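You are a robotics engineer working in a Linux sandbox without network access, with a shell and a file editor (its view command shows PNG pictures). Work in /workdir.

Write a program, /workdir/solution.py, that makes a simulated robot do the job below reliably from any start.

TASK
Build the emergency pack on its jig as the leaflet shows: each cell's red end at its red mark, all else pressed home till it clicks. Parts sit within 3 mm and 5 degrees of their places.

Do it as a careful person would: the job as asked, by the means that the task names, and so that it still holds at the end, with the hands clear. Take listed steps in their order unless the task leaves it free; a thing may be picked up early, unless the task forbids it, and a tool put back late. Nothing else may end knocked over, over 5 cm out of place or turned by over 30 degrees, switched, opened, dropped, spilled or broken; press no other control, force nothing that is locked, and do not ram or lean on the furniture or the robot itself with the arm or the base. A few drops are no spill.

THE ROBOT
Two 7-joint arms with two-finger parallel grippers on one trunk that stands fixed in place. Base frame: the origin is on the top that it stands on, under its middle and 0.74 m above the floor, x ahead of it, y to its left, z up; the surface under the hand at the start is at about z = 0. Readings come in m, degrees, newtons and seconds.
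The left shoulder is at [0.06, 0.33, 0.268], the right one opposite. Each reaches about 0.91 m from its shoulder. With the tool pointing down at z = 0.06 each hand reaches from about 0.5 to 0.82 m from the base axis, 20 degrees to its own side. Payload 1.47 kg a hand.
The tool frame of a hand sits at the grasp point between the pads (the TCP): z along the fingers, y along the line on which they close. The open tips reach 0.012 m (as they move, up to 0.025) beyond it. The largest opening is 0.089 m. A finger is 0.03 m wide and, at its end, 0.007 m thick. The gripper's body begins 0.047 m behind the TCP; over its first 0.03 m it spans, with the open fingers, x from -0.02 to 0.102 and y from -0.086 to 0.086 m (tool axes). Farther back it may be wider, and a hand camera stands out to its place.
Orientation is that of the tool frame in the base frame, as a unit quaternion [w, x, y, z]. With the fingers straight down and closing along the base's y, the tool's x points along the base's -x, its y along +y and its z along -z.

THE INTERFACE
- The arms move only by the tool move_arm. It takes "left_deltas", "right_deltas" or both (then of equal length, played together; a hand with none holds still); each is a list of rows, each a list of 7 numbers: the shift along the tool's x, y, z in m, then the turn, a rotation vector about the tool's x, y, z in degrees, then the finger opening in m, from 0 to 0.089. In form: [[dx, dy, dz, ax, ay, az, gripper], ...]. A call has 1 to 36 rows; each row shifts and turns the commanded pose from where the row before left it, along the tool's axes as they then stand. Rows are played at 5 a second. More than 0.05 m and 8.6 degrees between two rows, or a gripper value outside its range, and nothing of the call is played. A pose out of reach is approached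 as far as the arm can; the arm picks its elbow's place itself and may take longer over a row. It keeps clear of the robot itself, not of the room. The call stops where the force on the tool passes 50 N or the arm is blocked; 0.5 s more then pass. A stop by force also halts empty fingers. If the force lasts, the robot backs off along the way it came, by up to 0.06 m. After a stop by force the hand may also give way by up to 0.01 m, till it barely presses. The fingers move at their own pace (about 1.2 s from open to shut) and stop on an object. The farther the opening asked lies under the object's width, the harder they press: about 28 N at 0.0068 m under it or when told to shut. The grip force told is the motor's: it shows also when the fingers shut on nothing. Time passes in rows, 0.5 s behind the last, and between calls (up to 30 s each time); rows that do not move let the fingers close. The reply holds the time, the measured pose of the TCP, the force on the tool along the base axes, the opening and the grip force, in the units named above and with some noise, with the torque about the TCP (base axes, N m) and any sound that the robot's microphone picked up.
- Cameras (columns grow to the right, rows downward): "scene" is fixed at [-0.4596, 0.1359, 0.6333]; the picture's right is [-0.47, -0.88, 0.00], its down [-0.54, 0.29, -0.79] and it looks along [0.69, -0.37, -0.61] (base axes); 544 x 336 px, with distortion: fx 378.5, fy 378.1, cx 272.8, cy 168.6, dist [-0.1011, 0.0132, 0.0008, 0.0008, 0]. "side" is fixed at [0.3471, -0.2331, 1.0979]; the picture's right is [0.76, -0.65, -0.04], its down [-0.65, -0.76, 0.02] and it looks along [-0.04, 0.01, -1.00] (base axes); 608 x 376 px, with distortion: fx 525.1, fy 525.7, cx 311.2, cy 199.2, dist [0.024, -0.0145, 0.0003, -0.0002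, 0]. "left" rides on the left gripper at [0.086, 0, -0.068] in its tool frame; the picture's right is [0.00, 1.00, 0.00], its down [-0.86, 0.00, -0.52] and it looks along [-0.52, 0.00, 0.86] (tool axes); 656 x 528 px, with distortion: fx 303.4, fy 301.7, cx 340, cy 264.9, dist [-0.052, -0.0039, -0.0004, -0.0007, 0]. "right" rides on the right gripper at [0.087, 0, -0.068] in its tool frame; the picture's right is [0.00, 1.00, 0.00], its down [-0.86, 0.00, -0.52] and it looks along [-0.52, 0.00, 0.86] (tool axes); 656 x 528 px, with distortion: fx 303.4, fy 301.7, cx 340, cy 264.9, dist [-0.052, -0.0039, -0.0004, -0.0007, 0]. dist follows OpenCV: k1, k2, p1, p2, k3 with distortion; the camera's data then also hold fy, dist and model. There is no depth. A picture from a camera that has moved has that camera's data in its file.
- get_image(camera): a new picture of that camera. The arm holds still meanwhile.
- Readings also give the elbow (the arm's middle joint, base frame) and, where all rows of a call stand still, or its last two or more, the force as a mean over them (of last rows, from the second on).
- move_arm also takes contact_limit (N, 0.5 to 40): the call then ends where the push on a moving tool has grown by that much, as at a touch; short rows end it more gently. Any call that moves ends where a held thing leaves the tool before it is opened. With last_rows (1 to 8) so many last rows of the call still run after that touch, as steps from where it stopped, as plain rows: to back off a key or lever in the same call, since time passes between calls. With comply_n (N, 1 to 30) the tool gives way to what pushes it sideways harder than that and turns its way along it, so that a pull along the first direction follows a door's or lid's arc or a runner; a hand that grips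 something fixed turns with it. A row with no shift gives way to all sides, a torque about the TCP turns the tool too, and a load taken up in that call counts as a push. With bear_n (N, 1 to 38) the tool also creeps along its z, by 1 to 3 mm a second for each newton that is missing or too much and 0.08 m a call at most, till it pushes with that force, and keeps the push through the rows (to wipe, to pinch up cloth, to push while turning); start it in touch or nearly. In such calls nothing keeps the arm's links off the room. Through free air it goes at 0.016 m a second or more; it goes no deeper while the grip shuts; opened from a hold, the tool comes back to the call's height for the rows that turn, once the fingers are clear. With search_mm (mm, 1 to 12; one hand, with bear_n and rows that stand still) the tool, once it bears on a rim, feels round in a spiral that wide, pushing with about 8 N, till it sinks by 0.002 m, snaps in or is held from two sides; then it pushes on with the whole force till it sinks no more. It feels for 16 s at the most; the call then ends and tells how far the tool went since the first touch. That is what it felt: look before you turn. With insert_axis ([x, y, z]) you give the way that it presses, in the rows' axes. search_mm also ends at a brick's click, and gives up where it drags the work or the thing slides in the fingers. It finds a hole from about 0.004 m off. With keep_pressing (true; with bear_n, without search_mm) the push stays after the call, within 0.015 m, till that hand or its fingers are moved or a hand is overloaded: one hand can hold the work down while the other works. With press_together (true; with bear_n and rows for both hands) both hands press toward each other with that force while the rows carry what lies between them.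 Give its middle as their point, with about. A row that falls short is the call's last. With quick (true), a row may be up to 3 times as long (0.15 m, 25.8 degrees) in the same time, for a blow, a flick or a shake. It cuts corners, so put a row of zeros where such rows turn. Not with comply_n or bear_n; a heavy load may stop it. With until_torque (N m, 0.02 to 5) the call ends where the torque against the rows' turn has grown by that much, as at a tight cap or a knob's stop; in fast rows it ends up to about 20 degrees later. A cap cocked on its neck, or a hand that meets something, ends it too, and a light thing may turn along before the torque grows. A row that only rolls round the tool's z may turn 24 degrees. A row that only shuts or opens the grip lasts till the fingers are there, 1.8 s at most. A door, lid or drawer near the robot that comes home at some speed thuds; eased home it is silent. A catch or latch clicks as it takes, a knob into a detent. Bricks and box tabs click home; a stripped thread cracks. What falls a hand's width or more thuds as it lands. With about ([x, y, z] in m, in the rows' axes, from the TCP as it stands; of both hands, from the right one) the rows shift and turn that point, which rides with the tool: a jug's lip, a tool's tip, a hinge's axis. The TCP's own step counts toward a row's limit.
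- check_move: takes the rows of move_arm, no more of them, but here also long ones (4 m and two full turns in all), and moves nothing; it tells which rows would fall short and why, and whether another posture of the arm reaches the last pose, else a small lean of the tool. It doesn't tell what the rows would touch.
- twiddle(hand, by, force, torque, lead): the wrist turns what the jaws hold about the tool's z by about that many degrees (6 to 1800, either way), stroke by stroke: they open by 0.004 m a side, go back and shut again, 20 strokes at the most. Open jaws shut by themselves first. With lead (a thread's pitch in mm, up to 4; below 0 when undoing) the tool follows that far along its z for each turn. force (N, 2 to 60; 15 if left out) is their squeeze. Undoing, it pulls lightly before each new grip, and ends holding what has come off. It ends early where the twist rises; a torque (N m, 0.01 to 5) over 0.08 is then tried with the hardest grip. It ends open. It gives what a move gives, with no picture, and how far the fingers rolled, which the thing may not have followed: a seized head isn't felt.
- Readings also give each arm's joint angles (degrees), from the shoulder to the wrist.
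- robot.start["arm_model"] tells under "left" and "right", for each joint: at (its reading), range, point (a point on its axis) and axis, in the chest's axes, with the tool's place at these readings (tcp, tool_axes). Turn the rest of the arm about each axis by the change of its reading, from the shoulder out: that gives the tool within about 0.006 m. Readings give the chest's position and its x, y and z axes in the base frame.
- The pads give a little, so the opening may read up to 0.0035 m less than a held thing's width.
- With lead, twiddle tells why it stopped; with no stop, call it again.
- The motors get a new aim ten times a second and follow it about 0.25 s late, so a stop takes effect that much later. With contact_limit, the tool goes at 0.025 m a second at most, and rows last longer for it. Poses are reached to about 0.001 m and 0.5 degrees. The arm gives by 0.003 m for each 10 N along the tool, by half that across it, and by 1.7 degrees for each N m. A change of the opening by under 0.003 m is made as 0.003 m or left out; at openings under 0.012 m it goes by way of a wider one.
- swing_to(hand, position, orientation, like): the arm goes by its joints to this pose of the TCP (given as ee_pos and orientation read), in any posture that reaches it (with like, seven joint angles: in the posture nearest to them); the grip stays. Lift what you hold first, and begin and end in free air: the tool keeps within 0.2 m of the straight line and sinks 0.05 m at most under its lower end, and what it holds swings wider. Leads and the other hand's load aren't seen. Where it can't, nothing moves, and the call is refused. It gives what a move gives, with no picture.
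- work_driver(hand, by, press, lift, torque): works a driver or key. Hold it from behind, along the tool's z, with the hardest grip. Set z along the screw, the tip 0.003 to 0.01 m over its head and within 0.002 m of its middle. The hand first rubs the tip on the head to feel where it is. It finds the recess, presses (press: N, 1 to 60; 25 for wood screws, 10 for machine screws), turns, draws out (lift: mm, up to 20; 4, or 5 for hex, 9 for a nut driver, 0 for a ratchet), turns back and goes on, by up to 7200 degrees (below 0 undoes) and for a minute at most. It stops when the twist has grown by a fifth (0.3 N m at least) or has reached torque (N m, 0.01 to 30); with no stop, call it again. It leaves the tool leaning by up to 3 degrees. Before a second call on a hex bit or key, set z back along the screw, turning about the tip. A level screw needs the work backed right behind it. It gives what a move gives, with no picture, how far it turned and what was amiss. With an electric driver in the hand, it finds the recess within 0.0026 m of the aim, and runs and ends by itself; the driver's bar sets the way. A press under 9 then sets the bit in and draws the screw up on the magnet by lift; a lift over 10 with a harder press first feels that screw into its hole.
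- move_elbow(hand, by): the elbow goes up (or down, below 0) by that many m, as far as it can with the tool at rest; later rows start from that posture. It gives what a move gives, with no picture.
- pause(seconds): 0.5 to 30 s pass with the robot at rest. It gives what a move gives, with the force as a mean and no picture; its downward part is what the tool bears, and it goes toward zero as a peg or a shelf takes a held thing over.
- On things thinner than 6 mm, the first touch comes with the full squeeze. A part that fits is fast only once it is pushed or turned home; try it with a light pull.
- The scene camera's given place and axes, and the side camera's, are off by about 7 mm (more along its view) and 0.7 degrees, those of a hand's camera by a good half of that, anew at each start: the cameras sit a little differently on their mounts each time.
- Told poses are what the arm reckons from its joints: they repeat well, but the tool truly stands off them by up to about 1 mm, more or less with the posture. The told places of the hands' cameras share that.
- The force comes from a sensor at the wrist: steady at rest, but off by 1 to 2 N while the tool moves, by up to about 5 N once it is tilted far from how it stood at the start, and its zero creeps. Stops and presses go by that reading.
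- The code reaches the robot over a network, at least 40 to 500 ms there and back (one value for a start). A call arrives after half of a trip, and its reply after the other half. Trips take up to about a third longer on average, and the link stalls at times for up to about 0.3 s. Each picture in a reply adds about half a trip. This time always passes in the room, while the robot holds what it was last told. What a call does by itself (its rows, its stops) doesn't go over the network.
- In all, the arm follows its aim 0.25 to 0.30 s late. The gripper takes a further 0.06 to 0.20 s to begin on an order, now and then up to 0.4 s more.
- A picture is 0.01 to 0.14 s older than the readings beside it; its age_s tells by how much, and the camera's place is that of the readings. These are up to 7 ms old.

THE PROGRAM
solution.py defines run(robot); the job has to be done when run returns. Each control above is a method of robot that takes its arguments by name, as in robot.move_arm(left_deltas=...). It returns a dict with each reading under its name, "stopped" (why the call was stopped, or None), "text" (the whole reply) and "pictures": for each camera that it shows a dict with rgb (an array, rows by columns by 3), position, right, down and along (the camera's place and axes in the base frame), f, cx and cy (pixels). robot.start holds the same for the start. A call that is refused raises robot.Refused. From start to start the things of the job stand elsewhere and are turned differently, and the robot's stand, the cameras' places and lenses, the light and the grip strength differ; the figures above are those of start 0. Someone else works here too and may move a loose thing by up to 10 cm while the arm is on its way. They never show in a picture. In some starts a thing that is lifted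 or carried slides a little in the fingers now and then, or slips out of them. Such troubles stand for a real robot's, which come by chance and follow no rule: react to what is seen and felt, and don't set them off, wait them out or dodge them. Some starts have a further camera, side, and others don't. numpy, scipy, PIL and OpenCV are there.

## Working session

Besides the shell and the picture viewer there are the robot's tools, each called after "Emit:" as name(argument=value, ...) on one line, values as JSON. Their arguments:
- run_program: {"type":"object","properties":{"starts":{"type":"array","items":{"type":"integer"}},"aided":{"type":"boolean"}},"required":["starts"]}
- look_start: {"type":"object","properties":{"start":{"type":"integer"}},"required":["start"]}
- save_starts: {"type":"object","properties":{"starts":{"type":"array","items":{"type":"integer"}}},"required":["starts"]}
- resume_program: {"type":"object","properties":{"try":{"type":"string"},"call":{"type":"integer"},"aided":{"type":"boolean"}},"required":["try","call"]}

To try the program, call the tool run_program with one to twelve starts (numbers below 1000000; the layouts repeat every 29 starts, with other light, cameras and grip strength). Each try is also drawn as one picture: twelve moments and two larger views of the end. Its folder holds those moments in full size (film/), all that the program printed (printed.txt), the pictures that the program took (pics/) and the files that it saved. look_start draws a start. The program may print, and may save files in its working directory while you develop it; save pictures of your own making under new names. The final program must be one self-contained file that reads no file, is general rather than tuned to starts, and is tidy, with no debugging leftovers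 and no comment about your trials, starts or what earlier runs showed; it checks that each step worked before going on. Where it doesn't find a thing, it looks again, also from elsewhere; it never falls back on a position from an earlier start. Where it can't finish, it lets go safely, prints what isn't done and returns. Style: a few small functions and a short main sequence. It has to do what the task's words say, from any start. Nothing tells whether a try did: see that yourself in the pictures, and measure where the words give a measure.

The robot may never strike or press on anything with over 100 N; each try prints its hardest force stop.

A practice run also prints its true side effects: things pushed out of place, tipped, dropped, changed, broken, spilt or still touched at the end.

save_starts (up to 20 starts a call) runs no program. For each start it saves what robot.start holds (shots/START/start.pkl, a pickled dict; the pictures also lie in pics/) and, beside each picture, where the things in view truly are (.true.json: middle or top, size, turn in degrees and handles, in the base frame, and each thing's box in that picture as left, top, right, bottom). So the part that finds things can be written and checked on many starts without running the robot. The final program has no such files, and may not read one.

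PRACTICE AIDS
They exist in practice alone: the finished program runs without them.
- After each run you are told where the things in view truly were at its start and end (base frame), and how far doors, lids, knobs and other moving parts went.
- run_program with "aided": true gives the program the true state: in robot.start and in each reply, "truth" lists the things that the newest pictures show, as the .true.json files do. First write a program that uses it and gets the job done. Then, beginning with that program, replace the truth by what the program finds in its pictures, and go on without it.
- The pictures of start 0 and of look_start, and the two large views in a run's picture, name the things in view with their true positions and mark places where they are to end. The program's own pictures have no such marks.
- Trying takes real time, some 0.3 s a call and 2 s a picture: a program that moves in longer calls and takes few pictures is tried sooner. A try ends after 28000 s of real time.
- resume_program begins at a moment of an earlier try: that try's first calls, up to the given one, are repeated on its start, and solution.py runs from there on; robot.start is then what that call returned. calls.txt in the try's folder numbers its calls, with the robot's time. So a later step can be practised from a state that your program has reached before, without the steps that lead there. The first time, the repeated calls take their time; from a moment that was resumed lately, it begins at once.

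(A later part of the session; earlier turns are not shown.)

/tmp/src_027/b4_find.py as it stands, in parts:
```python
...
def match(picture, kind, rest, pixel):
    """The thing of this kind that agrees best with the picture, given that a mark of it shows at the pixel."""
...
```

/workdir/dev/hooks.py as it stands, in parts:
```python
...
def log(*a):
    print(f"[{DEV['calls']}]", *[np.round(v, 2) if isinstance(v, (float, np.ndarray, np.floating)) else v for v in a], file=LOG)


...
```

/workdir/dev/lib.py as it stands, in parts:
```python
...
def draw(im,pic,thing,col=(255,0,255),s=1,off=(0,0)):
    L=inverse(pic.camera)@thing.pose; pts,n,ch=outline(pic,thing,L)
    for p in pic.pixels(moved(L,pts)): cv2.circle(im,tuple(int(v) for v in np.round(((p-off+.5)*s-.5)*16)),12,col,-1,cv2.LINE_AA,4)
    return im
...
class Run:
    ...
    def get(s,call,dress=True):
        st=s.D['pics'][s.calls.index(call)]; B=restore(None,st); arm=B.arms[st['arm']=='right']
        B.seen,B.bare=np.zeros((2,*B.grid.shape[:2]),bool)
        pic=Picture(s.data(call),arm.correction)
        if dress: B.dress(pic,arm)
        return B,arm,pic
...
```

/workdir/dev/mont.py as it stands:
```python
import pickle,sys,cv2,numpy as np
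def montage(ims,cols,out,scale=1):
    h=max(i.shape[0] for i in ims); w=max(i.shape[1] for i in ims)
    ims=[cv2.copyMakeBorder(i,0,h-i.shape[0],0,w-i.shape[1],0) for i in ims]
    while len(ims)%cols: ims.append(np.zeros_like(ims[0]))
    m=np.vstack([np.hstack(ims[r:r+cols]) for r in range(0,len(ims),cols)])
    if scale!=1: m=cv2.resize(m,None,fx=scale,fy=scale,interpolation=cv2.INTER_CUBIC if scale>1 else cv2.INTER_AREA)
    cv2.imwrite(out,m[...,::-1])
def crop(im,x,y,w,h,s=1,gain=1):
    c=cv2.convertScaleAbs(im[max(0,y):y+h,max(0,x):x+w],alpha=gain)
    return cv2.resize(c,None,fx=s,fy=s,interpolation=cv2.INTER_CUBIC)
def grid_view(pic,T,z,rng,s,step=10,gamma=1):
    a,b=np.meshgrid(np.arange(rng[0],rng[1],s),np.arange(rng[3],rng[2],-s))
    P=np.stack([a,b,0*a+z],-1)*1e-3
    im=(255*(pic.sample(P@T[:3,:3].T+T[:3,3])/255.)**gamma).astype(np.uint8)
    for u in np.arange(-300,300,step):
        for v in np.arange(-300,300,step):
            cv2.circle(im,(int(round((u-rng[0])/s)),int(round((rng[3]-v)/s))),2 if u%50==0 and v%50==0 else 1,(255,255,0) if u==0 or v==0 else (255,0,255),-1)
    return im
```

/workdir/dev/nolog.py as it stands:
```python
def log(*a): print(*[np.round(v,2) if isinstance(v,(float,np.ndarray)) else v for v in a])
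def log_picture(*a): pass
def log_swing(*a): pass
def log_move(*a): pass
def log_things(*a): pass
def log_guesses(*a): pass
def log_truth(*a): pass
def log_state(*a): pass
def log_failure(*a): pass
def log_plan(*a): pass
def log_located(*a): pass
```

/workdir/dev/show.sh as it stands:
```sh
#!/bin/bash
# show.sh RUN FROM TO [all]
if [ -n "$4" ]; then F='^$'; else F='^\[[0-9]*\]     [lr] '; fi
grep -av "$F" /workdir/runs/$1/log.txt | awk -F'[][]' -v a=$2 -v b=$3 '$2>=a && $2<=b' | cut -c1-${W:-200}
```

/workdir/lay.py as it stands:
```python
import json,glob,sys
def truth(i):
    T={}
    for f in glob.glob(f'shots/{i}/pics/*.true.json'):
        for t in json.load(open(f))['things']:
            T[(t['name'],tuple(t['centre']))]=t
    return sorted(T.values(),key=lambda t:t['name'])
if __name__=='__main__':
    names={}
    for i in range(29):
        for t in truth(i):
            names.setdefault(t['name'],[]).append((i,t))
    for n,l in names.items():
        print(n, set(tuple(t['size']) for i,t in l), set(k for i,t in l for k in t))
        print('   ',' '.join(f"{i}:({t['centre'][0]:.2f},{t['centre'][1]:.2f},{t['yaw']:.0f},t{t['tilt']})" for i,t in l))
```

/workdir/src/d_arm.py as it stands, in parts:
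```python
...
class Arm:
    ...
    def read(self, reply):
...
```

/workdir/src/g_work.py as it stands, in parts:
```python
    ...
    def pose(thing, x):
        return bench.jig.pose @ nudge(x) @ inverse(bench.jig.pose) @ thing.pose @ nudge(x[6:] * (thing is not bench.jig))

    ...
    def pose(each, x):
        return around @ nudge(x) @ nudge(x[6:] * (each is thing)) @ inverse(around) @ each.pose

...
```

View /workdir/view/a.png

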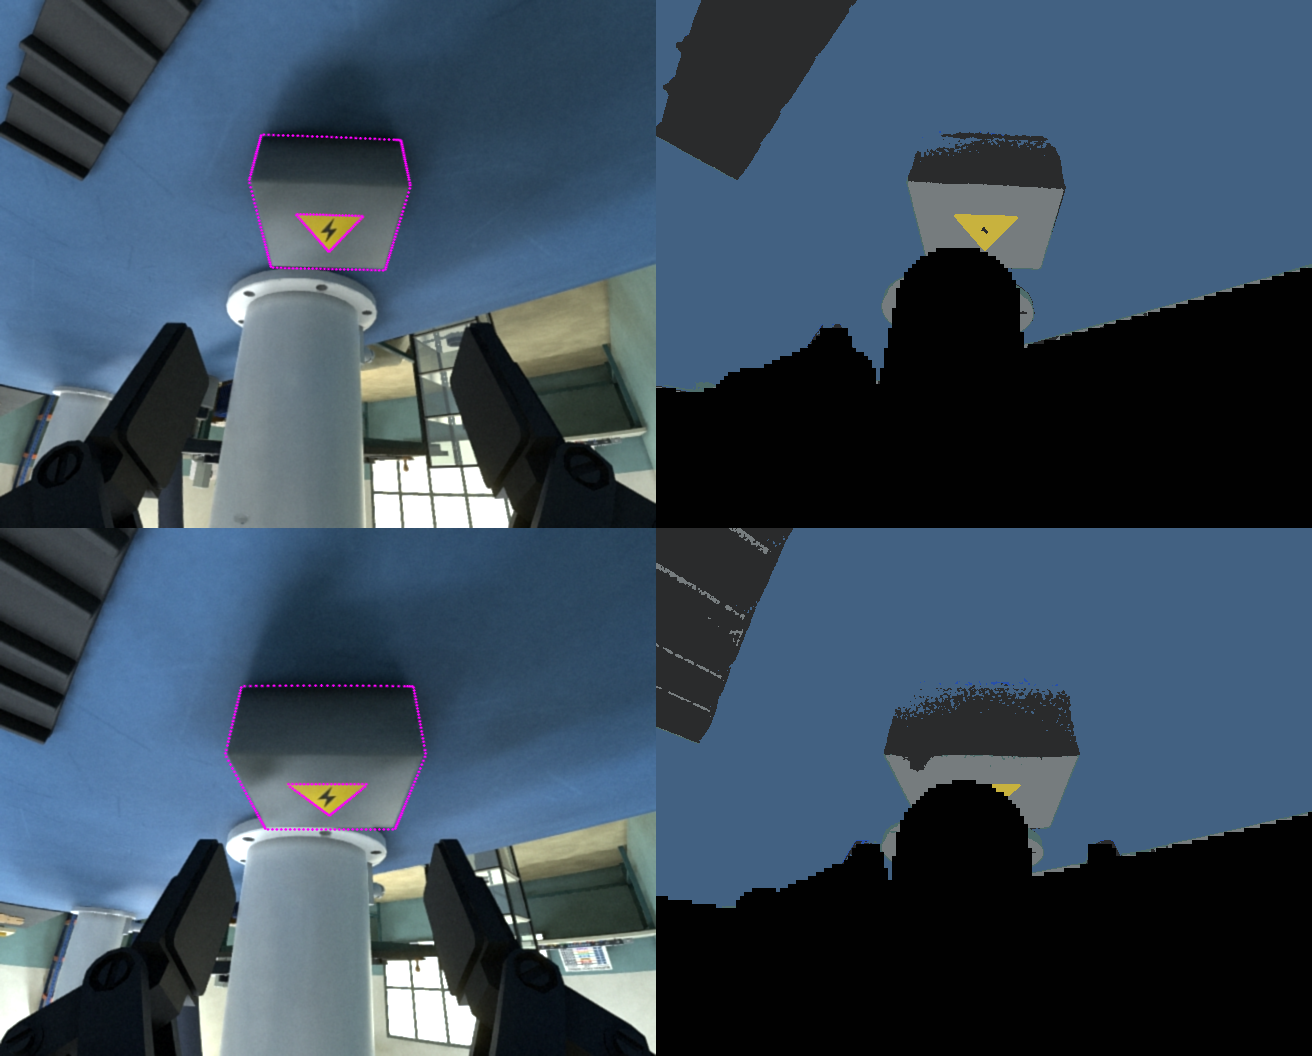

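```bash
cd /workdir && ./r <<'E'
import glob,re,collections,numpy as np
rows=[]
for f in sorted(glob.glob('/workdir/runs/*/log.txt')):
    L=open(f,errors='ignore').read().split('\n')
    for i,l in enumerate(L):
        m=re.match(r'\[(\d+)\] over (.*?) \[(.*?)\] ([\d.]+) \[(.*?)\]',l)
        if m:
            nxt=[x for x in L[i+1:i+6] if 'truth' in x or 'FAILURE' in x or ' over ' in x][:1]
            rows.append((f.split('/')[-2],int(m[1]),m[2],[float(v) for v in m[3].split()],float(m[4]),float(m[5]),nxt[0][:90] if nxt else ''))
by=collections.defaultdict(list)
for r in rows: by[r[2]].append(r)
for k,v in by.items(): print(k,len(v),np.percentile([r[4] for r in v],[5,25,50]).round(2),np.percentile([r[5] for r in v],[5,25,50]).round(2))
for r in rows:
    if r[4]<.5 or r[5]<.5 or r[3][0]>2.5: print(*r)
E
```

```text
case 31 [0.62 0.78 0.82] [0.48 0.58 0.62]
board 24 [0.71 0.74 0.78] [0.49 0.6  0.66]
fuse 55 [0.91 0.95 0.98] [0.44 0.81 0.87]
relay 33 [0.13 0.68 0.76] [0.09 0.82 0.96]
green terminal 64 [0.64 0.85 0.88] [0.28 0.8  0.86]
orange terminal 76 [0.56 0.91 0.94] [0.16 0.71 0.79]
cord grip 109 [0.53 0.56 0.63] [0.8  0.85 0.88]
cell 71 [0.57 0.7  0.78] [0.55 0.8  0.86]
lid 21 [0.67 0.77 0.86] [0.62 0.67 0.69]
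cover 38 [0.2  0.34 0.5 ] [0.48 0.56 0.8 ]
lens 37 [0.84 0.89 0.91] [0.8  0.91 0.96]
button 21 [0.69 0.94 0.97] [0.52 0.89 0.93]
024_start0 47 case [1.98, 0.02] 0.62 0.47 [48] truth white pack case [ 1.54 -0.62  0.  ] yaw -46.0 -46.1 tilt 0
024_start14 419 cord grip [7.11, 21.41] 0.38 0.88 [419] FAILURE 6 the cord grip is no longer where it was seen
024_start14 528 cord grip [1.13, 0.73] 0.57 0.29 [529] truth cord grip [-0.07 -0.84 -0.  ] yaw -1.0 -2.12 tilt 90
024_start14 700 cover [5.93, 3.49] 0.1 0.34 [700] FAILURE 7 the cover is no longer where it was seen
024_start2 71 case [2.06, 0.67] 0.08 0.25 [71] FAILURE 1 the case is no longer where it was seen
024_start6 69 case [0.99, 0.04] 0.79 0.49 [70] truth white pack case [-0.48 -1.05  0.  ] yaw -179.0 -179.25 tilt 0
024_start6 294 relay [0.0, 0.0] 0.0 0.09 [294] FAILURE 2 the relay is no longer where it was seen
024_start6 348 green terminal [0.91, 0.49] 0.82 0.29 [349] truth green lamp terminal [-0.78 -0.73  0.5 ] yaw -64.0 -64.98 tilt 90
024_start9 606 cover [3.79, 3.75] 0.9 0.89 [608] over cover [0.1  0.05] 0.88 [0.73]
024_start9 624 cover [8.93, 4.76] 0.57 0.95 [626] over cover [0.15 0.08] 0.49 [0.92]
024_start9 626 cover [0.15, 0.08] 0.49 0.92 [627] truth grey terminal cover [-0.67  0.77  0.02] yaw -22.0 -22.0 tilt 0
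025_start25 240 fuse [0.3, 1.87] 0.94 0.18 [241] truth red fuse [-0.07  1.01  0.32] yaw -94.0 88.05 tilt 2
025_start25 285 relay [0.53, 0.71] 0.89 0.08 [286] truth blue relay [-0.22  0.1  -0.04] yaw -95.0 -95.45 tilt 4
025_start25 371 green terminal [0.43, 0.91] 0.89 0.28 [372] truth green lamp terminal [-0.67  0.84 -0.23] yaw 86.0 86.44 tilt 4
025_start25 437 orange terminal [0.58, 0.79] 0.66 0.16 [438] truth orange mains terminal [ 1.12 -0.11  0.93] yaw -5.0 147.26 tilt 90
025_start25 451 orange terminal [1.89, 0.14] 0.39 0.16 [451] FAILURE 8 the orange terminal is no longer where it was seen
025_start25 463 orange terminal [1.06, 4.76] 0.75 0.12 [464] truth orange mains terminal [-1.26 -0.03  0.14] yaw -8.0 -31.12 tilt 90
025_start25 565 cord grip [0.16, 0.24] 0.83 0.05 [566] truth cord grip [0.18 0.52 0.9 ] yaw 86.0 -93.07 tilt 0
025_start25 910 button [0.4, 0.0] 0.66 0.12 [911] truth red test button [-0.18  0.47 -1.12] yaw -143.0 -57.67 tilt 0
026_start1 115 board [0.28, 0.1] 0.71 0.42 [116] truth charger board [-0.24  0.27  0.6 ] yaw -89.0 -88.93 tilt 0
026_start1 265 relay [1.27, 0.01] 0.68 0.49 [266] truth blue relay [-0.5  -0.76  0.62] yaw 75.0 -105.53 tilt 0
026_start1 311 relay [6.48, 24.53] 0.22 0.31 [311] FAILURE 5 the relay is no longer where it was seen
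026_start1 726 orange terminal [1.16, 1.09] 0.56 0.42 [727] truth orange mains terminal [-0.41 -0.29  0.5 ] yaw 50.0 49.89 tilt 90
026_start1 964 cord grip [3.39, 0.75] 0.65 0.98 [966] over cord grip [0.13 0.54] 0.58 [0.96]
026_start21 180 fuse [0.6, 0.72] 0.92 0.18 [181] truth red fuse [ 0.64 -0.07  0.07] yaw 116.0 116.15 tilt 90
026_start21 343 green terminal [0.0, 0.0] 0.0 0.06 [343] FAILURE 5 the green terminal is no longer where it was seen
026_start21 399 green terminal [0.53, 0.17] 0.74 0.24 [400] truth green lamp terminal [ 0.96 -0.43  0.54] yaw 92.0 -88.06 tilt 80
026_start21 511 orange terminal [0.81, 1.02] 0.91 0.14 [512] truth orange mains terminal [-0.36  1.01  0.98] yaw -33.0 -33.58 tilt 104
027_start10 90 board [1.93, 0.15] 0.67 0.48 [91] truth charger board [-0.28  1.21  0.6 ] yaw -83.0 -83.32 tilt 0
027_start10 135 fuse [0.0, 0.0] 0.0 0.03 [135] FAILURE 1 the fuse is no longer where it was seen
027_start11 738 cover [0.78, 0.25] 0.41 0.78 [739] truth grey terminal cover [-0.36 -0.71  0.02] yaw -168.0 -168.34 tilt 0
027_start22 345 cord grip [0.57, 6.04] 0.43 0.91 [346] truth cord grip [-0.26  1.05 -0.  ] yaw -172.0 6.55 tilt 0
027_start22 409 cord grip [0.7, 10.37] 0.46 0.9 [410] truth cord grip [-1.1   0.33  0.5 ] yaw -160.0 20.1 tilt 0
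027_start28 502 cover [4.29, 3.93] 0.79 0.92 [504] over cover [0.38 0.06] 0.77 [0.83]
027_start28 521 cover [0.76, 0.35] 0.47 0.81 [522] truth grey terminal cover [-0.21 -0.4   0.02] yaw 167.0 166.26 tilt 0
027_start5 199 green terminal [0.0, 0.0] 0.0 0.03 [199] FAILURE 1 the green terminal is no longer where it was seen
027_start5 246 green terminal [0.82, 0.1] 0.62 0.45 [247] truth green lamp terminal [-0.07 -0.02  0.5 ] yaw 33.0 -57.53 tilt 90
027_start8 465 cell [4.2, 0.16] 0.59 0.57 [467] over cell [4.34 0.31] 0.41 [0.5]
027_start8 467 cell [4.34, 0.31] 0.41 0.5 [469] over cell [1.36 0.13] 0.44 [0.53]
027_start8 469 cell [1.36, 0.13] 0.44 0.53 [470] truth yellow cell [ 0.21 -6.77  0.05] yaw -93.0 -92.04 tilt 9
030_start13 245 green terminal [1.23, 0.66] 0.62 0.43 [246] truth green lamp terminal [0.35 1.7  0.5 ] yaw 125.0 -144.05 tilt 90
030_start13 310 orange terminal [0.0, 0.0] 0.0 0.07 [310] FAILURE 1 the orange terminal is no longer where it was seen
030_start13 492 cord grip [2.73, 0.14] 0.68 0.85 [494] over cord grip [0.47 0.01] 0.74 [0.79]
030_start16 540 cover [2.12, 0.12] 0.29 0.77 [540] FAILURE 2 the cover is no longer where it was seen
030_start17 161 relay [0.0, 0.0] 0.0 0.03 [161] FAILURE 1 the relay is no longer where it was seen
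030_start17 674 cover [0.54, 1.0] 0.41 0.57 [675] truth grey terminal cover [-0.51 -0.12  0.02] yaw 129.0 128.36 tilt 0
030_start17 693 cover [0.96, 0.63] 0.49 0.95 [694] truth grey terminal cover [-0.04  1.32  0.02] yaw -57.0 -57.44 tilt 0
030_start18 619 cell [0.31, 0.02] 0.56 0.38 [620] truth yellow cell [-1.2   0.02 -0.45] yaw -37.0 143.1 tilt 117
030_start18 693 cover [0.48, 1.38] 0.36 0.57 [693] FAILURE 3 the cover is no longer where it was seen
030_start18 700 cover [0.28, 1.01] 0.36 0.56 [700] FAILURE 4 the cover is no longer where it was seen
030_start18 707 cover [0.62, 0.52] 0.31 0.53 [707] FAILURE 5 the cover is no longer where it was seen
030_start18 716 cover [0.33, 0.71] 0.34 0.54 [716] FAILURE 6 the cover is no longer where it was seen
030_start18 727 cover [0.5, 2.23] 0.37 0.56 [727] FAILURE 7 the cover is no longer where it was seen
030_start18 734 cover [1.87, 0.38] 0.2 0.5 [734] FAILURE 8 the cover is no longer where it was seen
030_start18 741 cover [0.1, 1.63] 0.32 0.55 [741] FAILURE 9 the cover is no longer where it was seen
030_start18 750 cover [0.98, 0.77] 0.18 0.49 [750] FAILURE 10 the cover is no longer where it was seen
030_start18 757 cover [1.05, 0.31] 0.32 0.45 [757] FAILURE 11 the cover is no longer where it was seen
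030_start18 764 cover [1.38, 0.5] 0.23 0.6 [764] FAILURE 12 the cover is no longer where it was seen
030_start18 771 cover [0.55, 1.14] 0.34 0.54 [771] FAILURE 13 the cover is no longer where it was seen
030_start18 780 cover [1.89, 0.07] 0.24 0.58 [780] FAILURE 14 the cover is no longer where it was seen
030_start7 245 green terminal [2.66, 2.73] 0.85 0.84 [247] over green terminal [0.29 0.61] 0.83 [0.83]
030_start7 277 orange terminal [3.0, 0.01] 0.93 0.84 [279] over orange terminal [0.2  0.11] 0.94 [0.84]
030_start7 346 orange terminal [1.82, 6.86] 0.21 0.25 [347] truth orange mains terminal [-1.5   0.98  2.39] yaw 175.0 163.45 tilt 128
030_start7 363 orange terminal [2.07, 0.18] 0.77 0.16 [364] truth orange mains terminal [1.33 0.63 2.38] yaw 172.0 172.34 tilt 132
030_start7 381 orange terminal [5.26, 0.91] 0.64 0.16 [383] over orange terminal [0.35 0.55] 0.59 [0.14]
030_start7 383 orange terminal [0.35, 0.55] 0.59 0.14 [384] truth orange mains terminal [-1.66 -2.8   2.88] yaw 172.0 171.92 tilt 129
030_start7 408 orange terminal [4.45, 0.64] 0.99 0.95 [410] over orange terminal [0.52 0.16] 0.99 [0.98]
030_start7 438 orange terminal [4.69, 0.26] 0.91 0.73 [440] over orange terminal [0.5 0. ] 0.93 [0.62]
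030_start7 468 orange terminal [3.29, 0.48] 0.94 0.84 [470] over orange terminal [0.16 0.14] 0.94 [0.85]
030_start7 512 orange terminal [3.32, 1.17] 0.93 0.8 [514] over orange terminal [0.51 0.06] 0.9 [0.75]
030_start7 545 cord grip [4.06, 2.2] 0.79 0.92 [547] over cord grip [1.95 0.05] 0.69 [0.88]
030_start7 625 cord grip [3.26, 0.07] 0.53 0.83 [627] over cord grip [0.21 0.04] 0.51 [0.85]
030_start7 741 lid [3.4, 0.13] 0.93 0.67 [743] over lid [0.35 0.  ] 0.9 [0.62]
```

```bash
cd /workdir && grep -an "50 N\|force" runs/030_start16/log.txt | cut -c1-400 | head; W=220 dev/show.sh 030_start16 384 400 all; echo; grep -a "STATE\|FAILURE" runs/030_start17/log.txt | cut -c1-120
```

```text
171:[198]     r 8 [ 0.   -0.01  0.4 ] {'bear_n': 30} z 48.5 e [ 0.7 -0.3  2.4] F [ 0.4 -0.9 -0.1] w 17.3 27.7 heard: snap | stopped in row 3 (right hand): the force on the tool passed its limit at 50 N (the readings are from after the stop); the commanded pose is now the measured one
[384]     r 3 [ -0.   0. -36.]  z 70.9 e [-0.2 -0.3  0. ] F [ 0.2 -0.2 -0.5] w 12.0 28.1 
[386] hold [-0.15  0.04 -0.26] [-0.    0.    0.01] 0.69
[386] parent [-0.24  1.1   1.13 -0.02 -0.02  0.07  0.74 -0.75  0.04  0.    0.    0.25] 0.79
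[387]     r 1 [-0.09  0.36 -0.88]  z 82.2 e [-0.4 -0.1  0.2] F [ 0.4  0.3 -0.1] w 12.0 27.5 
[388]     r 6 [-0.14 -0.01 23.4 ] {'contact_limit': 5} z 58.3 e [-0.3  0.   0.7] F [ 0.1 -0.2 -0.9] w 12.0 28.1 
[388] aim [-0.23  0.05 -8.73] [-0.22 -0.   -0.11]
[389]     r 7 [-0.04 -0.    6.2 ] {'contact_limit': 3} z 52.8 e [ 0.1 -0.2 -0. ] F [ 0.4 -0.1  0.3] w 12.0 28.1 
[389] touch [ 0.15 -0.23 -3.22]
[390] hold [-0.05 -0.   -5.06] [-0.  0. -0.] 0.0
[390] FAILURE 1 the cord grip is not in the fingers as it should be
[391]     r 4 [  0.29   0.02 -48.57] {'contact_limit': 15} z 100.8 e [-0.4 -0.2  0.5] F [ 0.4 -0.2 -0.8] w 12.0 28.3 
[393]     r 9 [-0.21 -0.   33.  ] {'contact_limit': 6} z 36.8 e [0.9 0.5 0.6] F [ 0.7 -0.6  0.1] w 12.0 28.1 
[394]     r 8 [-0.03 -0.    5.  ] {'contact_limit': 4} z 34.7 e [ 0.7 -0.2 -2.3] F [-0.2 -1.8  3.6] w 12.0 27.6 
[395]     r 1 [0. 0. 0.]  z 32.1 e [0.8 0.2 0.3] F [ 0.4 -0.1 -0.3] w 22.1 0.1 
[396]     r 3 [  0.18   0.09 -36.  ]  z 68.3 e [-0.1  0.5 -0.2] F [ 0.7 -0.2 -0.4] w 22.1 0.2 
[397]     r 1 [0. 0. 0.]  z 68.4 e [ 0.1  0.4 -0.3] F [ 0.8 -0.2 -0.5] w 88.8 0.0 
[399] things cord(342,266,0.95)
[399] guess cord:1.49/1/0 cord:1.30/0/-36 cord:1.10/0/-126 cord:1.01/0/-36
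[399] plan cord grip seat right 0.49 at [342.56 266.65   8.5 ] pitch -0.0 

[41] STATE 0 case t 68.2 cpu 10.73
[64] STATE 1 board t 103.8 cpu 12.55
[96] STATE 2 fuse t 156.5 cpu 14.33
[149] STATE 3 relay t 241.9 cpu 18.31
[161] FAILURE 1 the relay is no longer where it was seen
[225] STATE 4 green terminal t 370.0 cpu 26.21
[277] STATE 5 orange terminal t 460.6 cpu 29.12
[329] STATE 6 cord grip t 544.6 cpu 31.81
[387] STATE 7 cord grip t 640.2 cpu 34.9
[464] FAILURE 2 the cord grip did not go into its seat
[497] FAILURE 3 the cord grip is not in the fingers as it should be
[554] STATE 8 cell t 897.6 cpu 43.03
[580] STATE 9 cell t 938.7 cpu 44.73
[608] STATE 10 cell t 977.3 cpu 46.68
[640] STATE 11 lid t 1028.1 cpu 48.15
[666] STATE 12 cover t 1069.3 cpu 49.75
[711] STATE 13 lens t 1135.8 cpu 52.28
[725] FAILURE 4 the lens slipped out of the fingers
[803] STATE 14 button t 1281.5 cpu 58.38
```

```bash
cd /workdir && W=180 dev/show.sh 030_start16 190 204 all;echo; W=180 dev/show.sh 030_start17 428 464 all; W=180 dev/show.sh 030_start17 465 554
```

```text
[190] hold [ 0.11  0.4  -0.15] [ 0.   -0.    0.11] 0.67
[190] parent [-0.88 -0.48  0.9   0.03  0.25 -0.08  0.02 -0.4   0.01  0.    0.   -0.19] 0.81
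[191]     r 1 [ 0.71  0.15 -0.98]  z 78.2 e [ 0.1 -0.2 -0. ] F [ 0.1 -0.5 -0.3] w 17.3 28.3 
[192]     r 5 [ 0.1 -0.1 19.8] {'contact_limit': 5} z 58.4 e [ 0.1  0.1 -0. ] F [ 0.4 -0.6 -0.4] w 17.3 27.8 
[192] aim [ 0.03  0.18 -9.42] [-0.15 -0.19 -0.04]
[193]     r 12 [ 0.06 -0.06 11.4 ] {'contact_limit': 3} z 54.8 e [-0.3  0.2 -7.8] F [ 0.3 -0.1 -0.1] w 17.3 28.3 stopped in row 7 (right hand): touch
[193] touch [-0.25  0.15 -5.82]
[194]     r 8 [ 0.  -0.   0.4] {'bear_n': 10} z 53.4 e [-0.7  0.4  1. ] F [-0.6 -1.9  9.9] w 17.3 27.6 
[194] press 10 [-0.96  0.52 -4.41] [-0.06  0.5  -0.15]
[195]     r 8 [-0.  -0.   0.4] {'bear_n': 17} z 52.9 e [ 0.  -0.1  0.1] F [-0.6 -1.7 16.1] w 17.3 27.5 
[195] press 17 [-0.95  0.41 -3.91] [-0.28  0.27 -0.15]
[196]     r 8 [ 0.  -0.   0.4] {'bear_n': 17} z 52.7 e [-0.1  0.1 -0.2] F [-0.3 -1.6 16.5] w 17.3 27.7 
[196] press 17 [-1.06  0.51 -3.71] [-0.28  0.27 -0.15]
[197]     r 8 [ 0.  -0.   0.4] {'bear_n': 24} z 51.3 e [ 0.  -0.2  1. ] F [-0.6 -1.7 22.6] w 17.3 28.0 
[197] press 24 [-1.04  0.3  -2.31] [-0.62  0.15 -0.15]
[198]     r 8 [ 0.   -0.01  0.4 ] {'bear_n': 30} z 48.5 e [ 0.7 -0.3  2.4] F [ 0.4 -0.9 -0.1] w 17.3 27.7 heard: snap | stopped in row 3 (right hand): the force on the tool passed 
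[198] press 30 [-0.32  0.02  0.48] [-0.28  0.16 -0.04]
[199]     r 8 [ 0.  -0.   0.4] {'bear_n': 18} z 48.4 e [-0.9  0.7 -0.3] F [-1.1 -2.1 18.9] w 17.3 27.4 
[199] home [-1.25  0.68  0.59] [-0.28  0.27 -0.27]
[200]     r 8 [ 0.  -0.   0.4] {'bear_n': 2} z 48.2 e [ 1.2 -1.1 -0.2] F [ 1.4 -0.4  2.8] w 17.3 27.6 
[201]     r 1 [0. 0. 0.]  z 47.5 e [ 0.8 -1.   0.7] F [0.8 0.6 1.4] w 26.9 0.1 
[202]     r 1 [-2.01  2.13 -1.87]  z 48.1 e [ 0.7 -0.8  1.3] F [ 0.5 -1.  -0.3] w 27.1 0.1 
[203]     r 3 [ -0.01   0.36 -36.  ]  z 84.5 e [ 0.8 -0.9  0.9] F [-0.2 -0.7 -0.4] w 26.9 0.0 
[204] sits [-1.21  0.18  1.06  0.41 -0.27  0.14] [-0.01  0.03  0.    1.46  0.87 -0.25] 0.91 [0.13]
[204] truth blue relay [-0.84  0.16  1.02] yaw 92.0 -87.17 tilt 0
[204] STATE 4 green terminal t 380.2 cpu 20.1

[430] hold [0.16 0.26 0.32] [0.   0.   0.01] 0.85
[430] parent [ 0.11  0.08  0.   -0.09  0.03  0.01  0.64 -1.17 -0.    0.    0.    0.36] 0.82
[431]     l 1 [-1.9   0.42 -0.35]  z 81.4 e [0.3 0.4 0.7] F [ 0.1 -0.2  0.2] w 12.0 27.8 
[432]     l 6 [ 0.08 -0.01 23.4 ] {'contact_limit': 5} z 58.9 e [-0.1  0.1 -0.2] F [ 0.  -0.2  0.4] w 12.0 28.0 
[432] aim [-0.17  0.07 -9.65] [ 0.14  0.08 -0.2 ]
[433]     l 7 [ 0.02 -0.    6.2 ] {'contact_limit': 3} z 55.8 e [ 0.1  0.4 -3.3] F [0.1 0.  0.7] w 12.0 27.7 stopped in row 7 (left hand): touch
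[433] touch [ 0.14  0.38 -6.55]
[434]     l 8 [0.  0.  0.4] {'bear_n': 9} z 55.9 e [ 0.9  0.6 -0.5] F [-0.2  0.9  9. ] w 12.0 28.0 
[434] press 9 [ 1.02  1.   -6.65] [-0.09  0.3  -0.2 ]
[435]     l 8 [-0.  -0.   0.4] {'bear_n': 2} z 55.9 e [-1.8 -1.4 -0.4] F [-0.1  0.1  1.2] w 12.0 27.7 
[436]     l 4 [0. 0. 0.] {'bear_n': 9, 'search_mm': 4} z 50.0 e [ 4.7 -0.8  5.9] F [-0.6  0.4  1.9] w 12.0 27.9 the left tool went since the first touch: [0.0035, 0.0018, -0.0058] 
[436] search [ 3.9  -1.22 -0.76] [-0.32 -0.16 -0.09]
[437]     l 1 [-0.95  0.3   0.01]  z 50.0 e [-0.5  0.5  0. ] F [0.4 0.4 0.7] w 12.0 28.3 
[438]     l 1 [-0.01  0.   -2.45]  z 52.8 e [-0.4  0.8 -0.3] F [ 0.  -0.1  0.5] w 12.0 28.1 
[439] hold [ 0.84  0.23 -1.51] [-0.   -0.    0.01] 0.56
[439] engaged [2.96 0.03 5.3 ]
[440]     l 2 [ -0.05   0.01 -15.  ]  z 67.4 e [0.1 0.4 0.1] F [ 0.  -0.3 -0.1] w 12.0 28.0 
[442] hold [0.29 0.17 0.48] [-0.    0.    0.01] 0.7
[442] parent [ 0.18  0.04 -0.03 -0.09  0.07  0.02  0.36 -0.81 -0.01  0.    0.    0.46] 0.8
[443]     l 1 [-1.91  0.31 -0.54]  z 81.1 e [-0.7 -0.2 -0. ] F [ 0.1  0.  -0.1] w 12.0 27.9 
[444]     l 6 [ 0.08  0.   23.4 ] {'contact_limit': 5} z 57.1 e [-0.5 -0.3  0.6] F [0.2 0.  0.2] w 12.0 28.1 
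[444] aim [-0.54 -0.26 -8.84] [ 0.11 -0.04  0.03]
[445]     l 7 [0.02 0.   6.2 ] {'contact_limit': 3} z 55.7 e [ 0.1  0.6 -4.2] F [0.1 0.2 0.9] w 12.0 28.4 stopped in row 6 (left hand): touch
[445] touch [ 0.04  0.55 -7.44]
[446]     l 8 [0.  0.  0.4] {'bear_n': 9} z 55.6 e [ 0.7  0.5 -0.3] F [-0.4  1.   8.9] w 12.0 28.2 
[446] press 9 [ 0.73  1.07 -7.34] [-0.13  0.31  0.03]
[447]     l 8 [-0.  -0.   0.4] {'bear_n': 2} z 55.7 e [-1.7 -1.7 -0.5] F [-0.3 -0.3  1.3] w 12.0 28.0 
[448]     l 4 [0. 0. 0.] {'bear_n': 9, 'search_mm': 4} z 49.9 e [5.1 0.8 5.8] F [0.1 0.4 1.6] w 12.0 27.6 the left tool went since the first touch: [0.0041, 0.0001, -0.0059] | stop
[448] search [ 4.18  0.07 -1.66] [ 0.34 -0.15  0.15]
[449]     l 1 [-1.   -0.01  0.01]  z 49.9 e [-0.2 -0.6  0. ] F [ 0.7 -0.1  0.7] w 12.0 27.9 
[450]     l 1 [-0.01 -0.   -1.56]  z 50.8 e [ 0.  -0.4  0.7] F [ 0.4 -0.1  0.6] w 12.0 27.1 
[451] hold [ 0.14 -0.07 -2.35] [-0.  0.  0.] 0.85
[451] engaged [3.36 0.2  5.42]
[452]     l 2 [ -0.05  -0.   -15.  ]  z 66.6 e [ 0.7 -0.1 -0.1] F [ 0.2 -0.1  0.4] w 12.0 27.9 
[454] hold [-0.19  0.06  2.23] [ 0.    0.   -0.01] 0.71
[454] parent [ 0.05  0.12 -0.28 -0.13  0.    0.04  0.1  -0.87 -0.01  0.    0.    0.41] 0.79
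[455]     l 1 [-1.35 -0.03 -1.91]  z 80.4 e [-0.1 -0.2  0.1] F [0.  0.  0.5] w 12.0 27.8 
[456]     l 6 [ 0.09 -0.02 23.4 ] {'contact_limit': 5} z 56.6 e [-0.1  0.1  0.5] F [0.2 0.1 0.5] w 12.0 27.7 
[456] aim [-0.17  0.1  -8.85] [-0.29  0.11  0.11]
[457]     l 7 [ 0.02 -0.01  6.2 ] {'contact_limit': 3} z 55.6 e [ 0.   0.3 -4.7] F [0.3 0.1 0.6] w 12.0 27.8 stopped in row 5 (left hand): touch
[457] touch [ 0.03  0.31 -7.85]
[458]     l 8 [ 0.  -0.   0.4] {'bear_n': 9} z 55.7 e [ 0.8  1.  -0.5] F [0.  0.7 8.1] w 12.0 28.0 
[458] press 9 [ 0.8   1.33 -7.96] [-0.06  0.22  0.11]
[459]     l 8 [ 0.  -0.   0.4] {'bear_n': 2} z 55.6 e [-0.8 -1.  -0.3] F [ 0.3 -0.7  2.8] w 12.0 27.3 
[460]     l 4 [0. 0. 0.] {'bear_n': 9, 'search_mm': 4} z 50.0 e [3.1 0.1 5.6] F [0.5 0.6 1.9] w 12.0 27.7 the left tool went since the first touch: [0.0032, 0.0001, -0.0058] | stop
[460] search [ 3.15  0.39 -2.27] [ 0.63 -0.22  0.23]
[461]     l 1 [-0.99 -0.12  0.01]  z 50.1 e [ 0.7 -0.3 -0.1] F [2.7 0.2 0.3] w 12.0 27.7 
[462]     l 1 [-0.    0.   -0.85]  z 50.7 e [0.8 0.3 0.1] F [ 2.4  0.6 -0.4] w 12.0 28.1 
[463] hold [ 0.92 -0.   -3.92] [-0.    0.   -0.01] 0.52
[463] engaged [ 3.75 -0.55  7.15]
[464]     l 1 [ -0.06   0.01 -15.  ]  z 65.9 e [ 0.3  0.2 -0.1] F [0.6 0.  0. ] w 12.0 27.7 
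[464] FAILURE 2 the cord grip did not go into its seat
[474] things cord(400,126,0.96)
[474] guess cord:1.61/1/0 cord:1.49/0/-59 cord:1.37/0/121 cord:1.28/0/-149
[477] guess cord:1.69/1/0 cord:1.22/0/-65 cord:1.17/0/122 cord:1.09/0/-59
[477] plan cord grip seat left 0.49 at [399.38 125.7    8.5 ] pitch -0.0 
[482] over cord grip [1.31 0.72] 0.6 [0.9]
[483] truth cord grip [0.51 1.61 0.5 ] yaw 31.0 -148.51 tilt 0
[489] hold [0.23 0.07 0.4 ] [ 0.  0. -0.] 0.89
[489] parent [ 0.09  0.3   0.01 -0.15  0.    0.03  0.22 -0.98  0.    0.    0.    0.14] 0.79
[491] aim [-0.3  -0.19 -9.12] [0.17 0.05 0.31]
[492] touch [ 0.8   0.23 -5.82]
[493] press 9 [ 1.3   0.15 -0.82] [0.17 0.16 0.3 ]
[497] hold [ 0. -0. -0.] [-0. -0. -0.] 0.0
[497] FAILURE 3 the cord grip is not in the fingers as it should be
[507] things cord(400,127,0.99)
[507] guess cord:1.58/1/0 cord:1.54/0/-58 cord:1.50/0/122 cord:1.46/0/-150
[510] guess cord:1.76/1/0 cord:1.46/0/121 cord:1.19/0/119 cord:1.18/0/-59
[510] plan cord grip seat left 0.18 at [399.03 125.51   8.5 ] pitch -0.0 
[515] over cord grip [1.09 0.85] 0.63 [0.87]
[516] truth cord grip [-0.36  0.53  0.5 ] yaw 32.0 -148.38 tilt 0
[522] hold [0.11 0.46 0.3 ] [0.   0.   0.02] 0.94
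[522] parent [-0.11  0.16  0.07 -0.16 -0.02  0.01 -0.35 -0.8   0.    0.    0.   -0.25] 0.79
[524] aim [-0.2   0.13 -8.51] [ 0.14  0.05 -0.16]
[525] touch [ 0.31  0.03 -3.51]
[526] hold [ 0.9   0.04 -1.46] [0. 0. 0.] 0.65
[526] engaged [ 1.4  -0.24  5.52]
[529] hold [0.25 0.1  0.44] [ 0.    0.   -0.01] 0.89
[529] parent [ 0.04  0.03 -0.21 -0.11 -0.01  0.03 -0.22 -0.85 -0.    0.    0.    0.3 ] 0.8
[531] aim [-0.13  0.28 -9.38] [ 0.12 -0.   -0.07]
[532] touch [-0.13  0.38 -7.98]
[533] press 9 [ 0.45  1.29 -7.68] [-0.11  0.34 -0.07]
[535] search [ 3.59 -0.15 -2.28] [-0.22 -0.23 -0.07]
[538] hold [ 0.1   0.06 -2.38] [ 0.    0.   -0.01] 0.85
[538] engaged [ 3.03 -0.64  6.  ]
[541] hold [-0.07  0.11  2.38] [ 0.    0.   -0.01] 0.49
[541] parent [ 0.17  0.03 -0.17 -0.12 -0.02  0.04 -0.   -0.87  0.01  0.    0.    0.15] 0.79
[543] aim [ 0.05  0.1  -9.55] [0.25 0.01 0.35]
[544] touch [ 0.15  0.2  -7.95]
[545] press 9 [ 1.14  1.02 -7.95] [-0.1   0.35  0.35]
[547] search [ 2.98 -0.35 -0.76] [-0.33 -0.   -0.22]
[549] home [ 3.46  0.56 -0.66] [ 0.13 -0.11  0.01]
[554] sits [ 0.08 -0.04 -0.08  0.07 -0.11 -0.21] [-0.04  0.06  0.79  0.02 -0.03  0.16] 0.67 [0.07]
[554] truth cord grip [-0.45  0.49  0.5 ] yaw 91.0 -89.02 tilt 0
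[554] STATE 8 cell t 897.6 cpu 43.03
```

```bash
cd /workdir && W=180 dev/show.sh 030_start17 365 387;  W=180 dev/show.sh 030_start17 415 430; ./r <<'E'
from lib import *
R=Run(30,17)
ims=[]
for c in (430,439,442,489,497,526):
    B,arm,pic=R.get(c); t=arm.load; t.pose=arm.pose@arm.held
    im=cv2.resize((255*(pic.rgb[220:420,240:440].clip(0,255)/255)**.6).astype(np.uint8),None,fx=2.5,fy=2.5,interpolation=cv2.INTER_CUBIC)
    draw(im,pic,t,(255,0,255),2.5,np.array([240,220])); ims.append(im)
montage(ims,3,'/workdir/view/a.png')
E
```

```text
[365] truth cord grip [-0.32  0.15  0.5 ] yaw -99.0 80.55 tilt 0
[370] hold [-0.19 -0.07  0.09] [ 0.    0.   -0.02] 0.96
[370] parent [ 0.03  0.03 -0.08  0.05 -0.09  0.03  0.67 -0.56  0.01  0.    0.    0.11] 0.85
[372] aim [ 0.08 -0.15 -9.66] [-0.03  0.18  0.11]
[373] touch [ 0.57 -0.15 -3.06]
[374] hold [-0.04 -0.19  0.07] [ 0.    0.   -0.04] 0.87
[374] engaged [0.44 0.27 2.96]
[380] top touch [-0.25 -0.37 -2.13]
[381] press 12 [ 0.16 -0.66 -1.83] [ 0.45  0.46 -0.05]
[382] press 20 [ 0.56 -0.96 -1.43] [ 0.57  0.58 -0.05]
[383] press 26 [-0.15 -0.57 -0.43] [ 0.57  0.81 -0.05]
[384] top height 0.53
[387] STATE 7 cord grip t 640.2 cpu 34.9
[416] things cord(402,125,1.03)
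[416] guess cord:1.82/1/0 cord:1.68/0/118 cord:1.64/0/-62 cord:1.55/0/-149
[419] guess cord:1.75/1/0 cord:1.26/0/6 cord:1.24/0/-61 cord:1.15/0/-149
[419] plan cord grip seat left 0.0 at [399.48 122.81   8.5 ] pitch -0.0 
[423] over cord grip [0.88 0.31] 0.55 [0.87]
[424] truth cord grip [-0.08  0.83  0.5 ] yaw 31.0 -148.71 tilt 0
[430] hold [0.16 0.26 0.32] [0.   0.   0.01] 0.85
[430] parent [ 0.11  0.08  0.   -0.09  0.03  0.01  0.64 -1.17 -0.    0.    0.    0.36] 0.82
```

View /workdir/view/a.png

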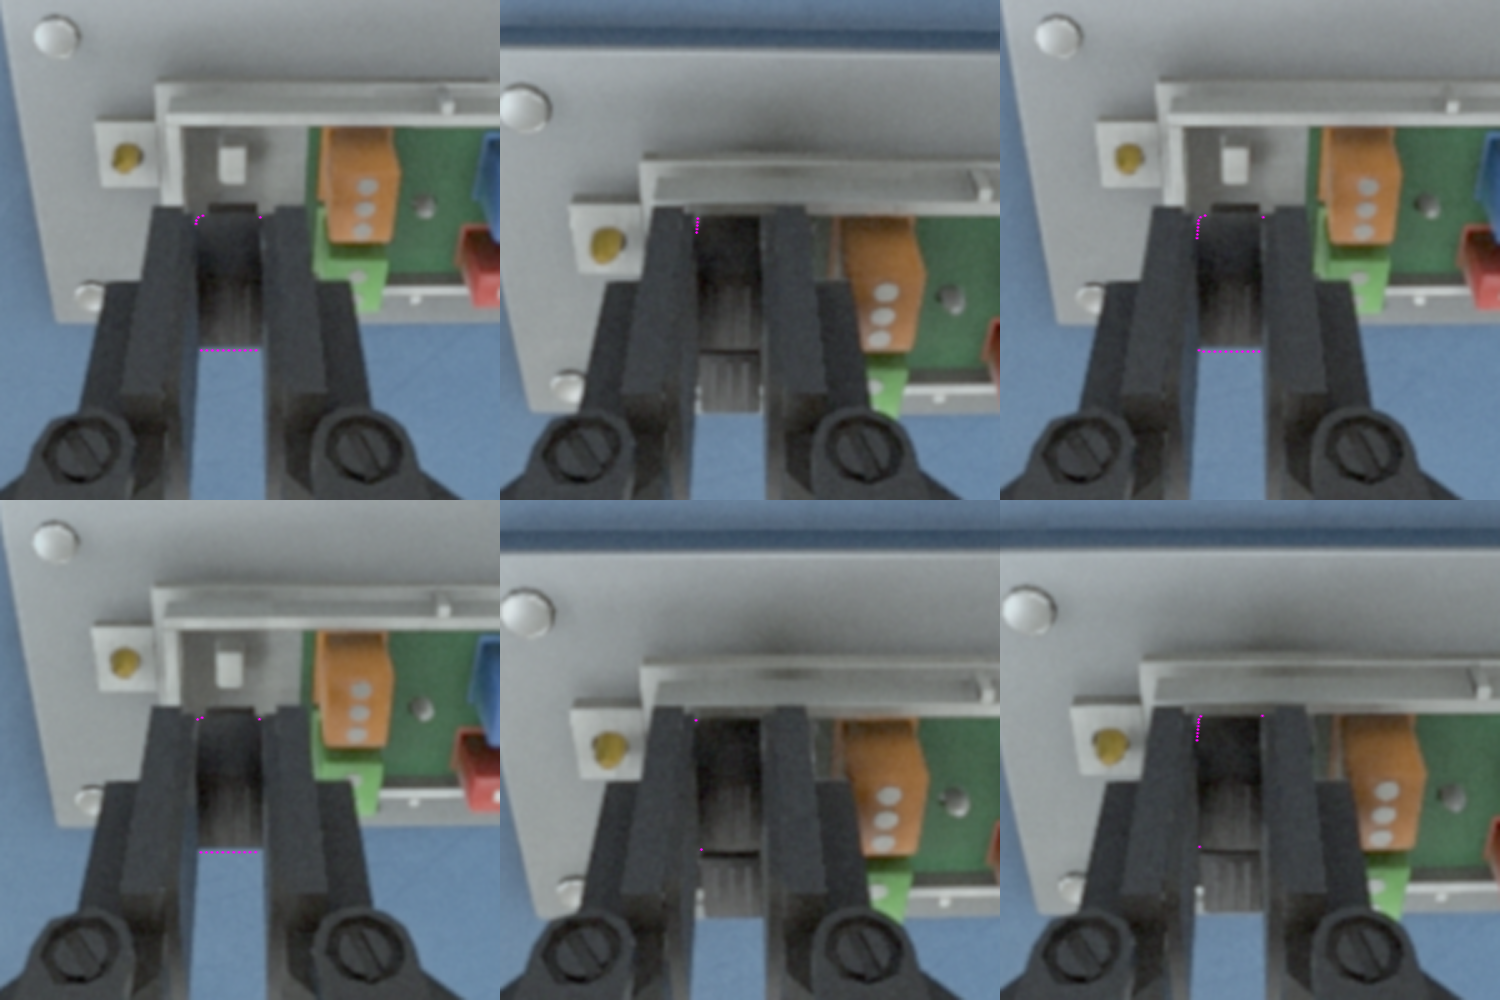

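```bash
cd /workdir && cat > dev/seatstat.py <<'E'
import glob,re,collections,sys,numpy as np
np.set_printoptions(suppress=True,precision=2,linewidth=200)
def nums(s): return [float(v) for v in re.findall(r'-?\d+\.?\d*(?:e-?\d+)?',s)]
by=collections.defaultdict(list)
for pat in sys.argv[1:]:
  for f in sorted(glob.glob(f'/workdir/runs/{pat}*/log.txt')):
    st=None; cur=None
    for l in open(f,errors='ignore'):
        m=re.match(r'\[(\d+)\] (\w+) (.*)',l)
        if not m: continue
        if m[2]=='STATE': st=int(m[3].split()[0])
        if m[2]=='hold': hold=nums(m[3])
        if m[2]=='parent': par=nums(m[3]); h=hold
        if m[2]=='aim': cur=dict(f=f.split('/')[-2],c=int(m[1]),parent=par,hold=h,aim=nums(m[3])); by[st].append(cur)
        if m[2] in('touch','search','home') and cur is not None: cur[m[2]]=nums(m[3])
if __name__=='__main__':
  for st in sorted(by):
    v=by[st]; P=np.array([r['parent'] for r in v]); H=np.array([r['home'][:3] for r in v if 'home' in r])
    print(st,len(v),'srch',sum('search' in r for r in v),'jig',P[:,[0,1,2,5]].mean(0),P[:,[0,1,2,5]].std(0),'par',P[:,[6,7,11]].mean(0),P[:,[6,7,11]].std(0),'home',np.median(H,0),H.std(0))
E
python3 dev/seatstat.py 024 027 029 030
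```

```text
0 18 srch 0 jig [ 0.    0.07 -0.29 -0.08] [0.01 0.46 0.46 0.09] par [0. 0. 0.] [0. 0. 0.] home [-0.1  -0.11  0.43] [0.74 0.41 0.46]
1 17 srch 1 jig [-0.07  0.1  -0.45 -0.02] [0.34 0.43 0.32 0.08] par [ 0.01 -0.17 -0.01] [0.17 0.28 0.13] home [ 0.74 -0.48 -0.28] [0.99 1.01 0.44]
2 17 srch 2 jig [-0.33 -0.17 -0.2  -0.03] [0.42 0.29 0.48 0.08] par [-0.26 -0.64 -0.06] [0.44 0.58 0.06] home [ 0.56  0.09 -0.52] [0.73 0.82 0.61]
3 18 srch 0 jig [-0.24  0.05  0.05  0.04] [0.39 0.38 0.4  0.09] par [-0.23 -0.49 -0.11] [0.47 0.5  0.1 ] home [ 0.49  0.08 -0.35] [0.75 0.59 0.5 ]
4 18 srch 0 jig [ 0.18 -0.03 -0.17  0.04] [0.56 0.48 0.39 0.07] par [-0.04 -0.23  0.01] [0.52 0.64 0.22] home [-0.08  0.07 -0.39] [0.9  0.7  0.47]
5 18 srch 0 jig [ 0.18  0.1  -0.14  0.03] [0.49 0.33 0.35 0.07] par [ 0.06 -0.37  0.13] [0.44 0.5  0.19] home [ 0.6  -0.01 -0.45] [0.86 0.6  0.59]
6 20 srch 2 jig [ 0.12 -0.1  -0.03 -0.01] [0.7  0.31 0.38 0.09] par [ 0.06 -0.27 -0.1 ] [0.38 0.41 0.18] home [ 0.48 -0.43 -0.38] [0.51 2.1  3.51]
7 24 srch 10 jig [0.13 0.2  0.08 0.02] [0.46 0.33 0.53 0.08] par [ 0.21 -0.58  0.17] [0.38 0.5  0.24] home [ 1.4  -0.2  -0.07] [0.94 0.31 0.37]
8 17 srch 0 jig [ 0.   -0.05 -0.54 -0.04] [0.45 0.36 0.3  0.09] par [-0.06 -0.07  0.02] [0.4  0.31 0.08] home [ 0.5  -0.67 -0.43] [0.43 0.79 0.38]
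9 19 srch 1 jig [ 0.02 -0.38 -0.45 -0.03] [0.63 0.69 0.34 0.11] par [-0.63  0.11 -0.08] [0.46 0.44 0.14] home [-0.58  0.84  0.25] [0.93 1.14 2.1 ]
10 16 srch 0 jig [-0.17 -0.11 -0.52 -0.05] [0.37 0.43 0.2  0.22] par [-1.08 -0.14 -0.04] [0.47 0.38 0.19] home [ 0.7  -0.84 -0.1 ] [0.68 0.62 0.27]
11 19 srch 2 jig [-0.02 -0.04 -0.09 -0.01] [0.34 0.2  0.17 0.09] par [-0.34 -0.05 -0.  ] [0.36 0.09 0.06] home [ 0.34 -0.08 -0.2 ] [1.15 1.13 1.68]
12 16 srch 4 jig [-0.18 -0.16 -0.37 -0.07] [0.27 0.37 0.35 0.08] par [ 0.44 -0.14  0.07] [0.51 0.07 0.07] home [-0.1  -0.24 -0.33] [0.63 3.7  3.48]
13 25 srch 0 jig [-0.07 -0.17 -0.39 -0.02] [0.36 0.36 0.34 0.06] par [-0.04 -0.12  0.1 ] [0.18 0.42 0.2 ] home [ 0.24 -0.36  0.18] [ 0.42  0.61 11.19]
14 14 srch 1 jig [-0.08 -0.11 -0.46 -0.01] [0.26 0.41 0.39 0.05] par [ 0.06 -0.25  0.04] [0.31 0.07 0.07] home [ 0.34  0.05 -0.28] [0.47 0.39 0.8 ]
```

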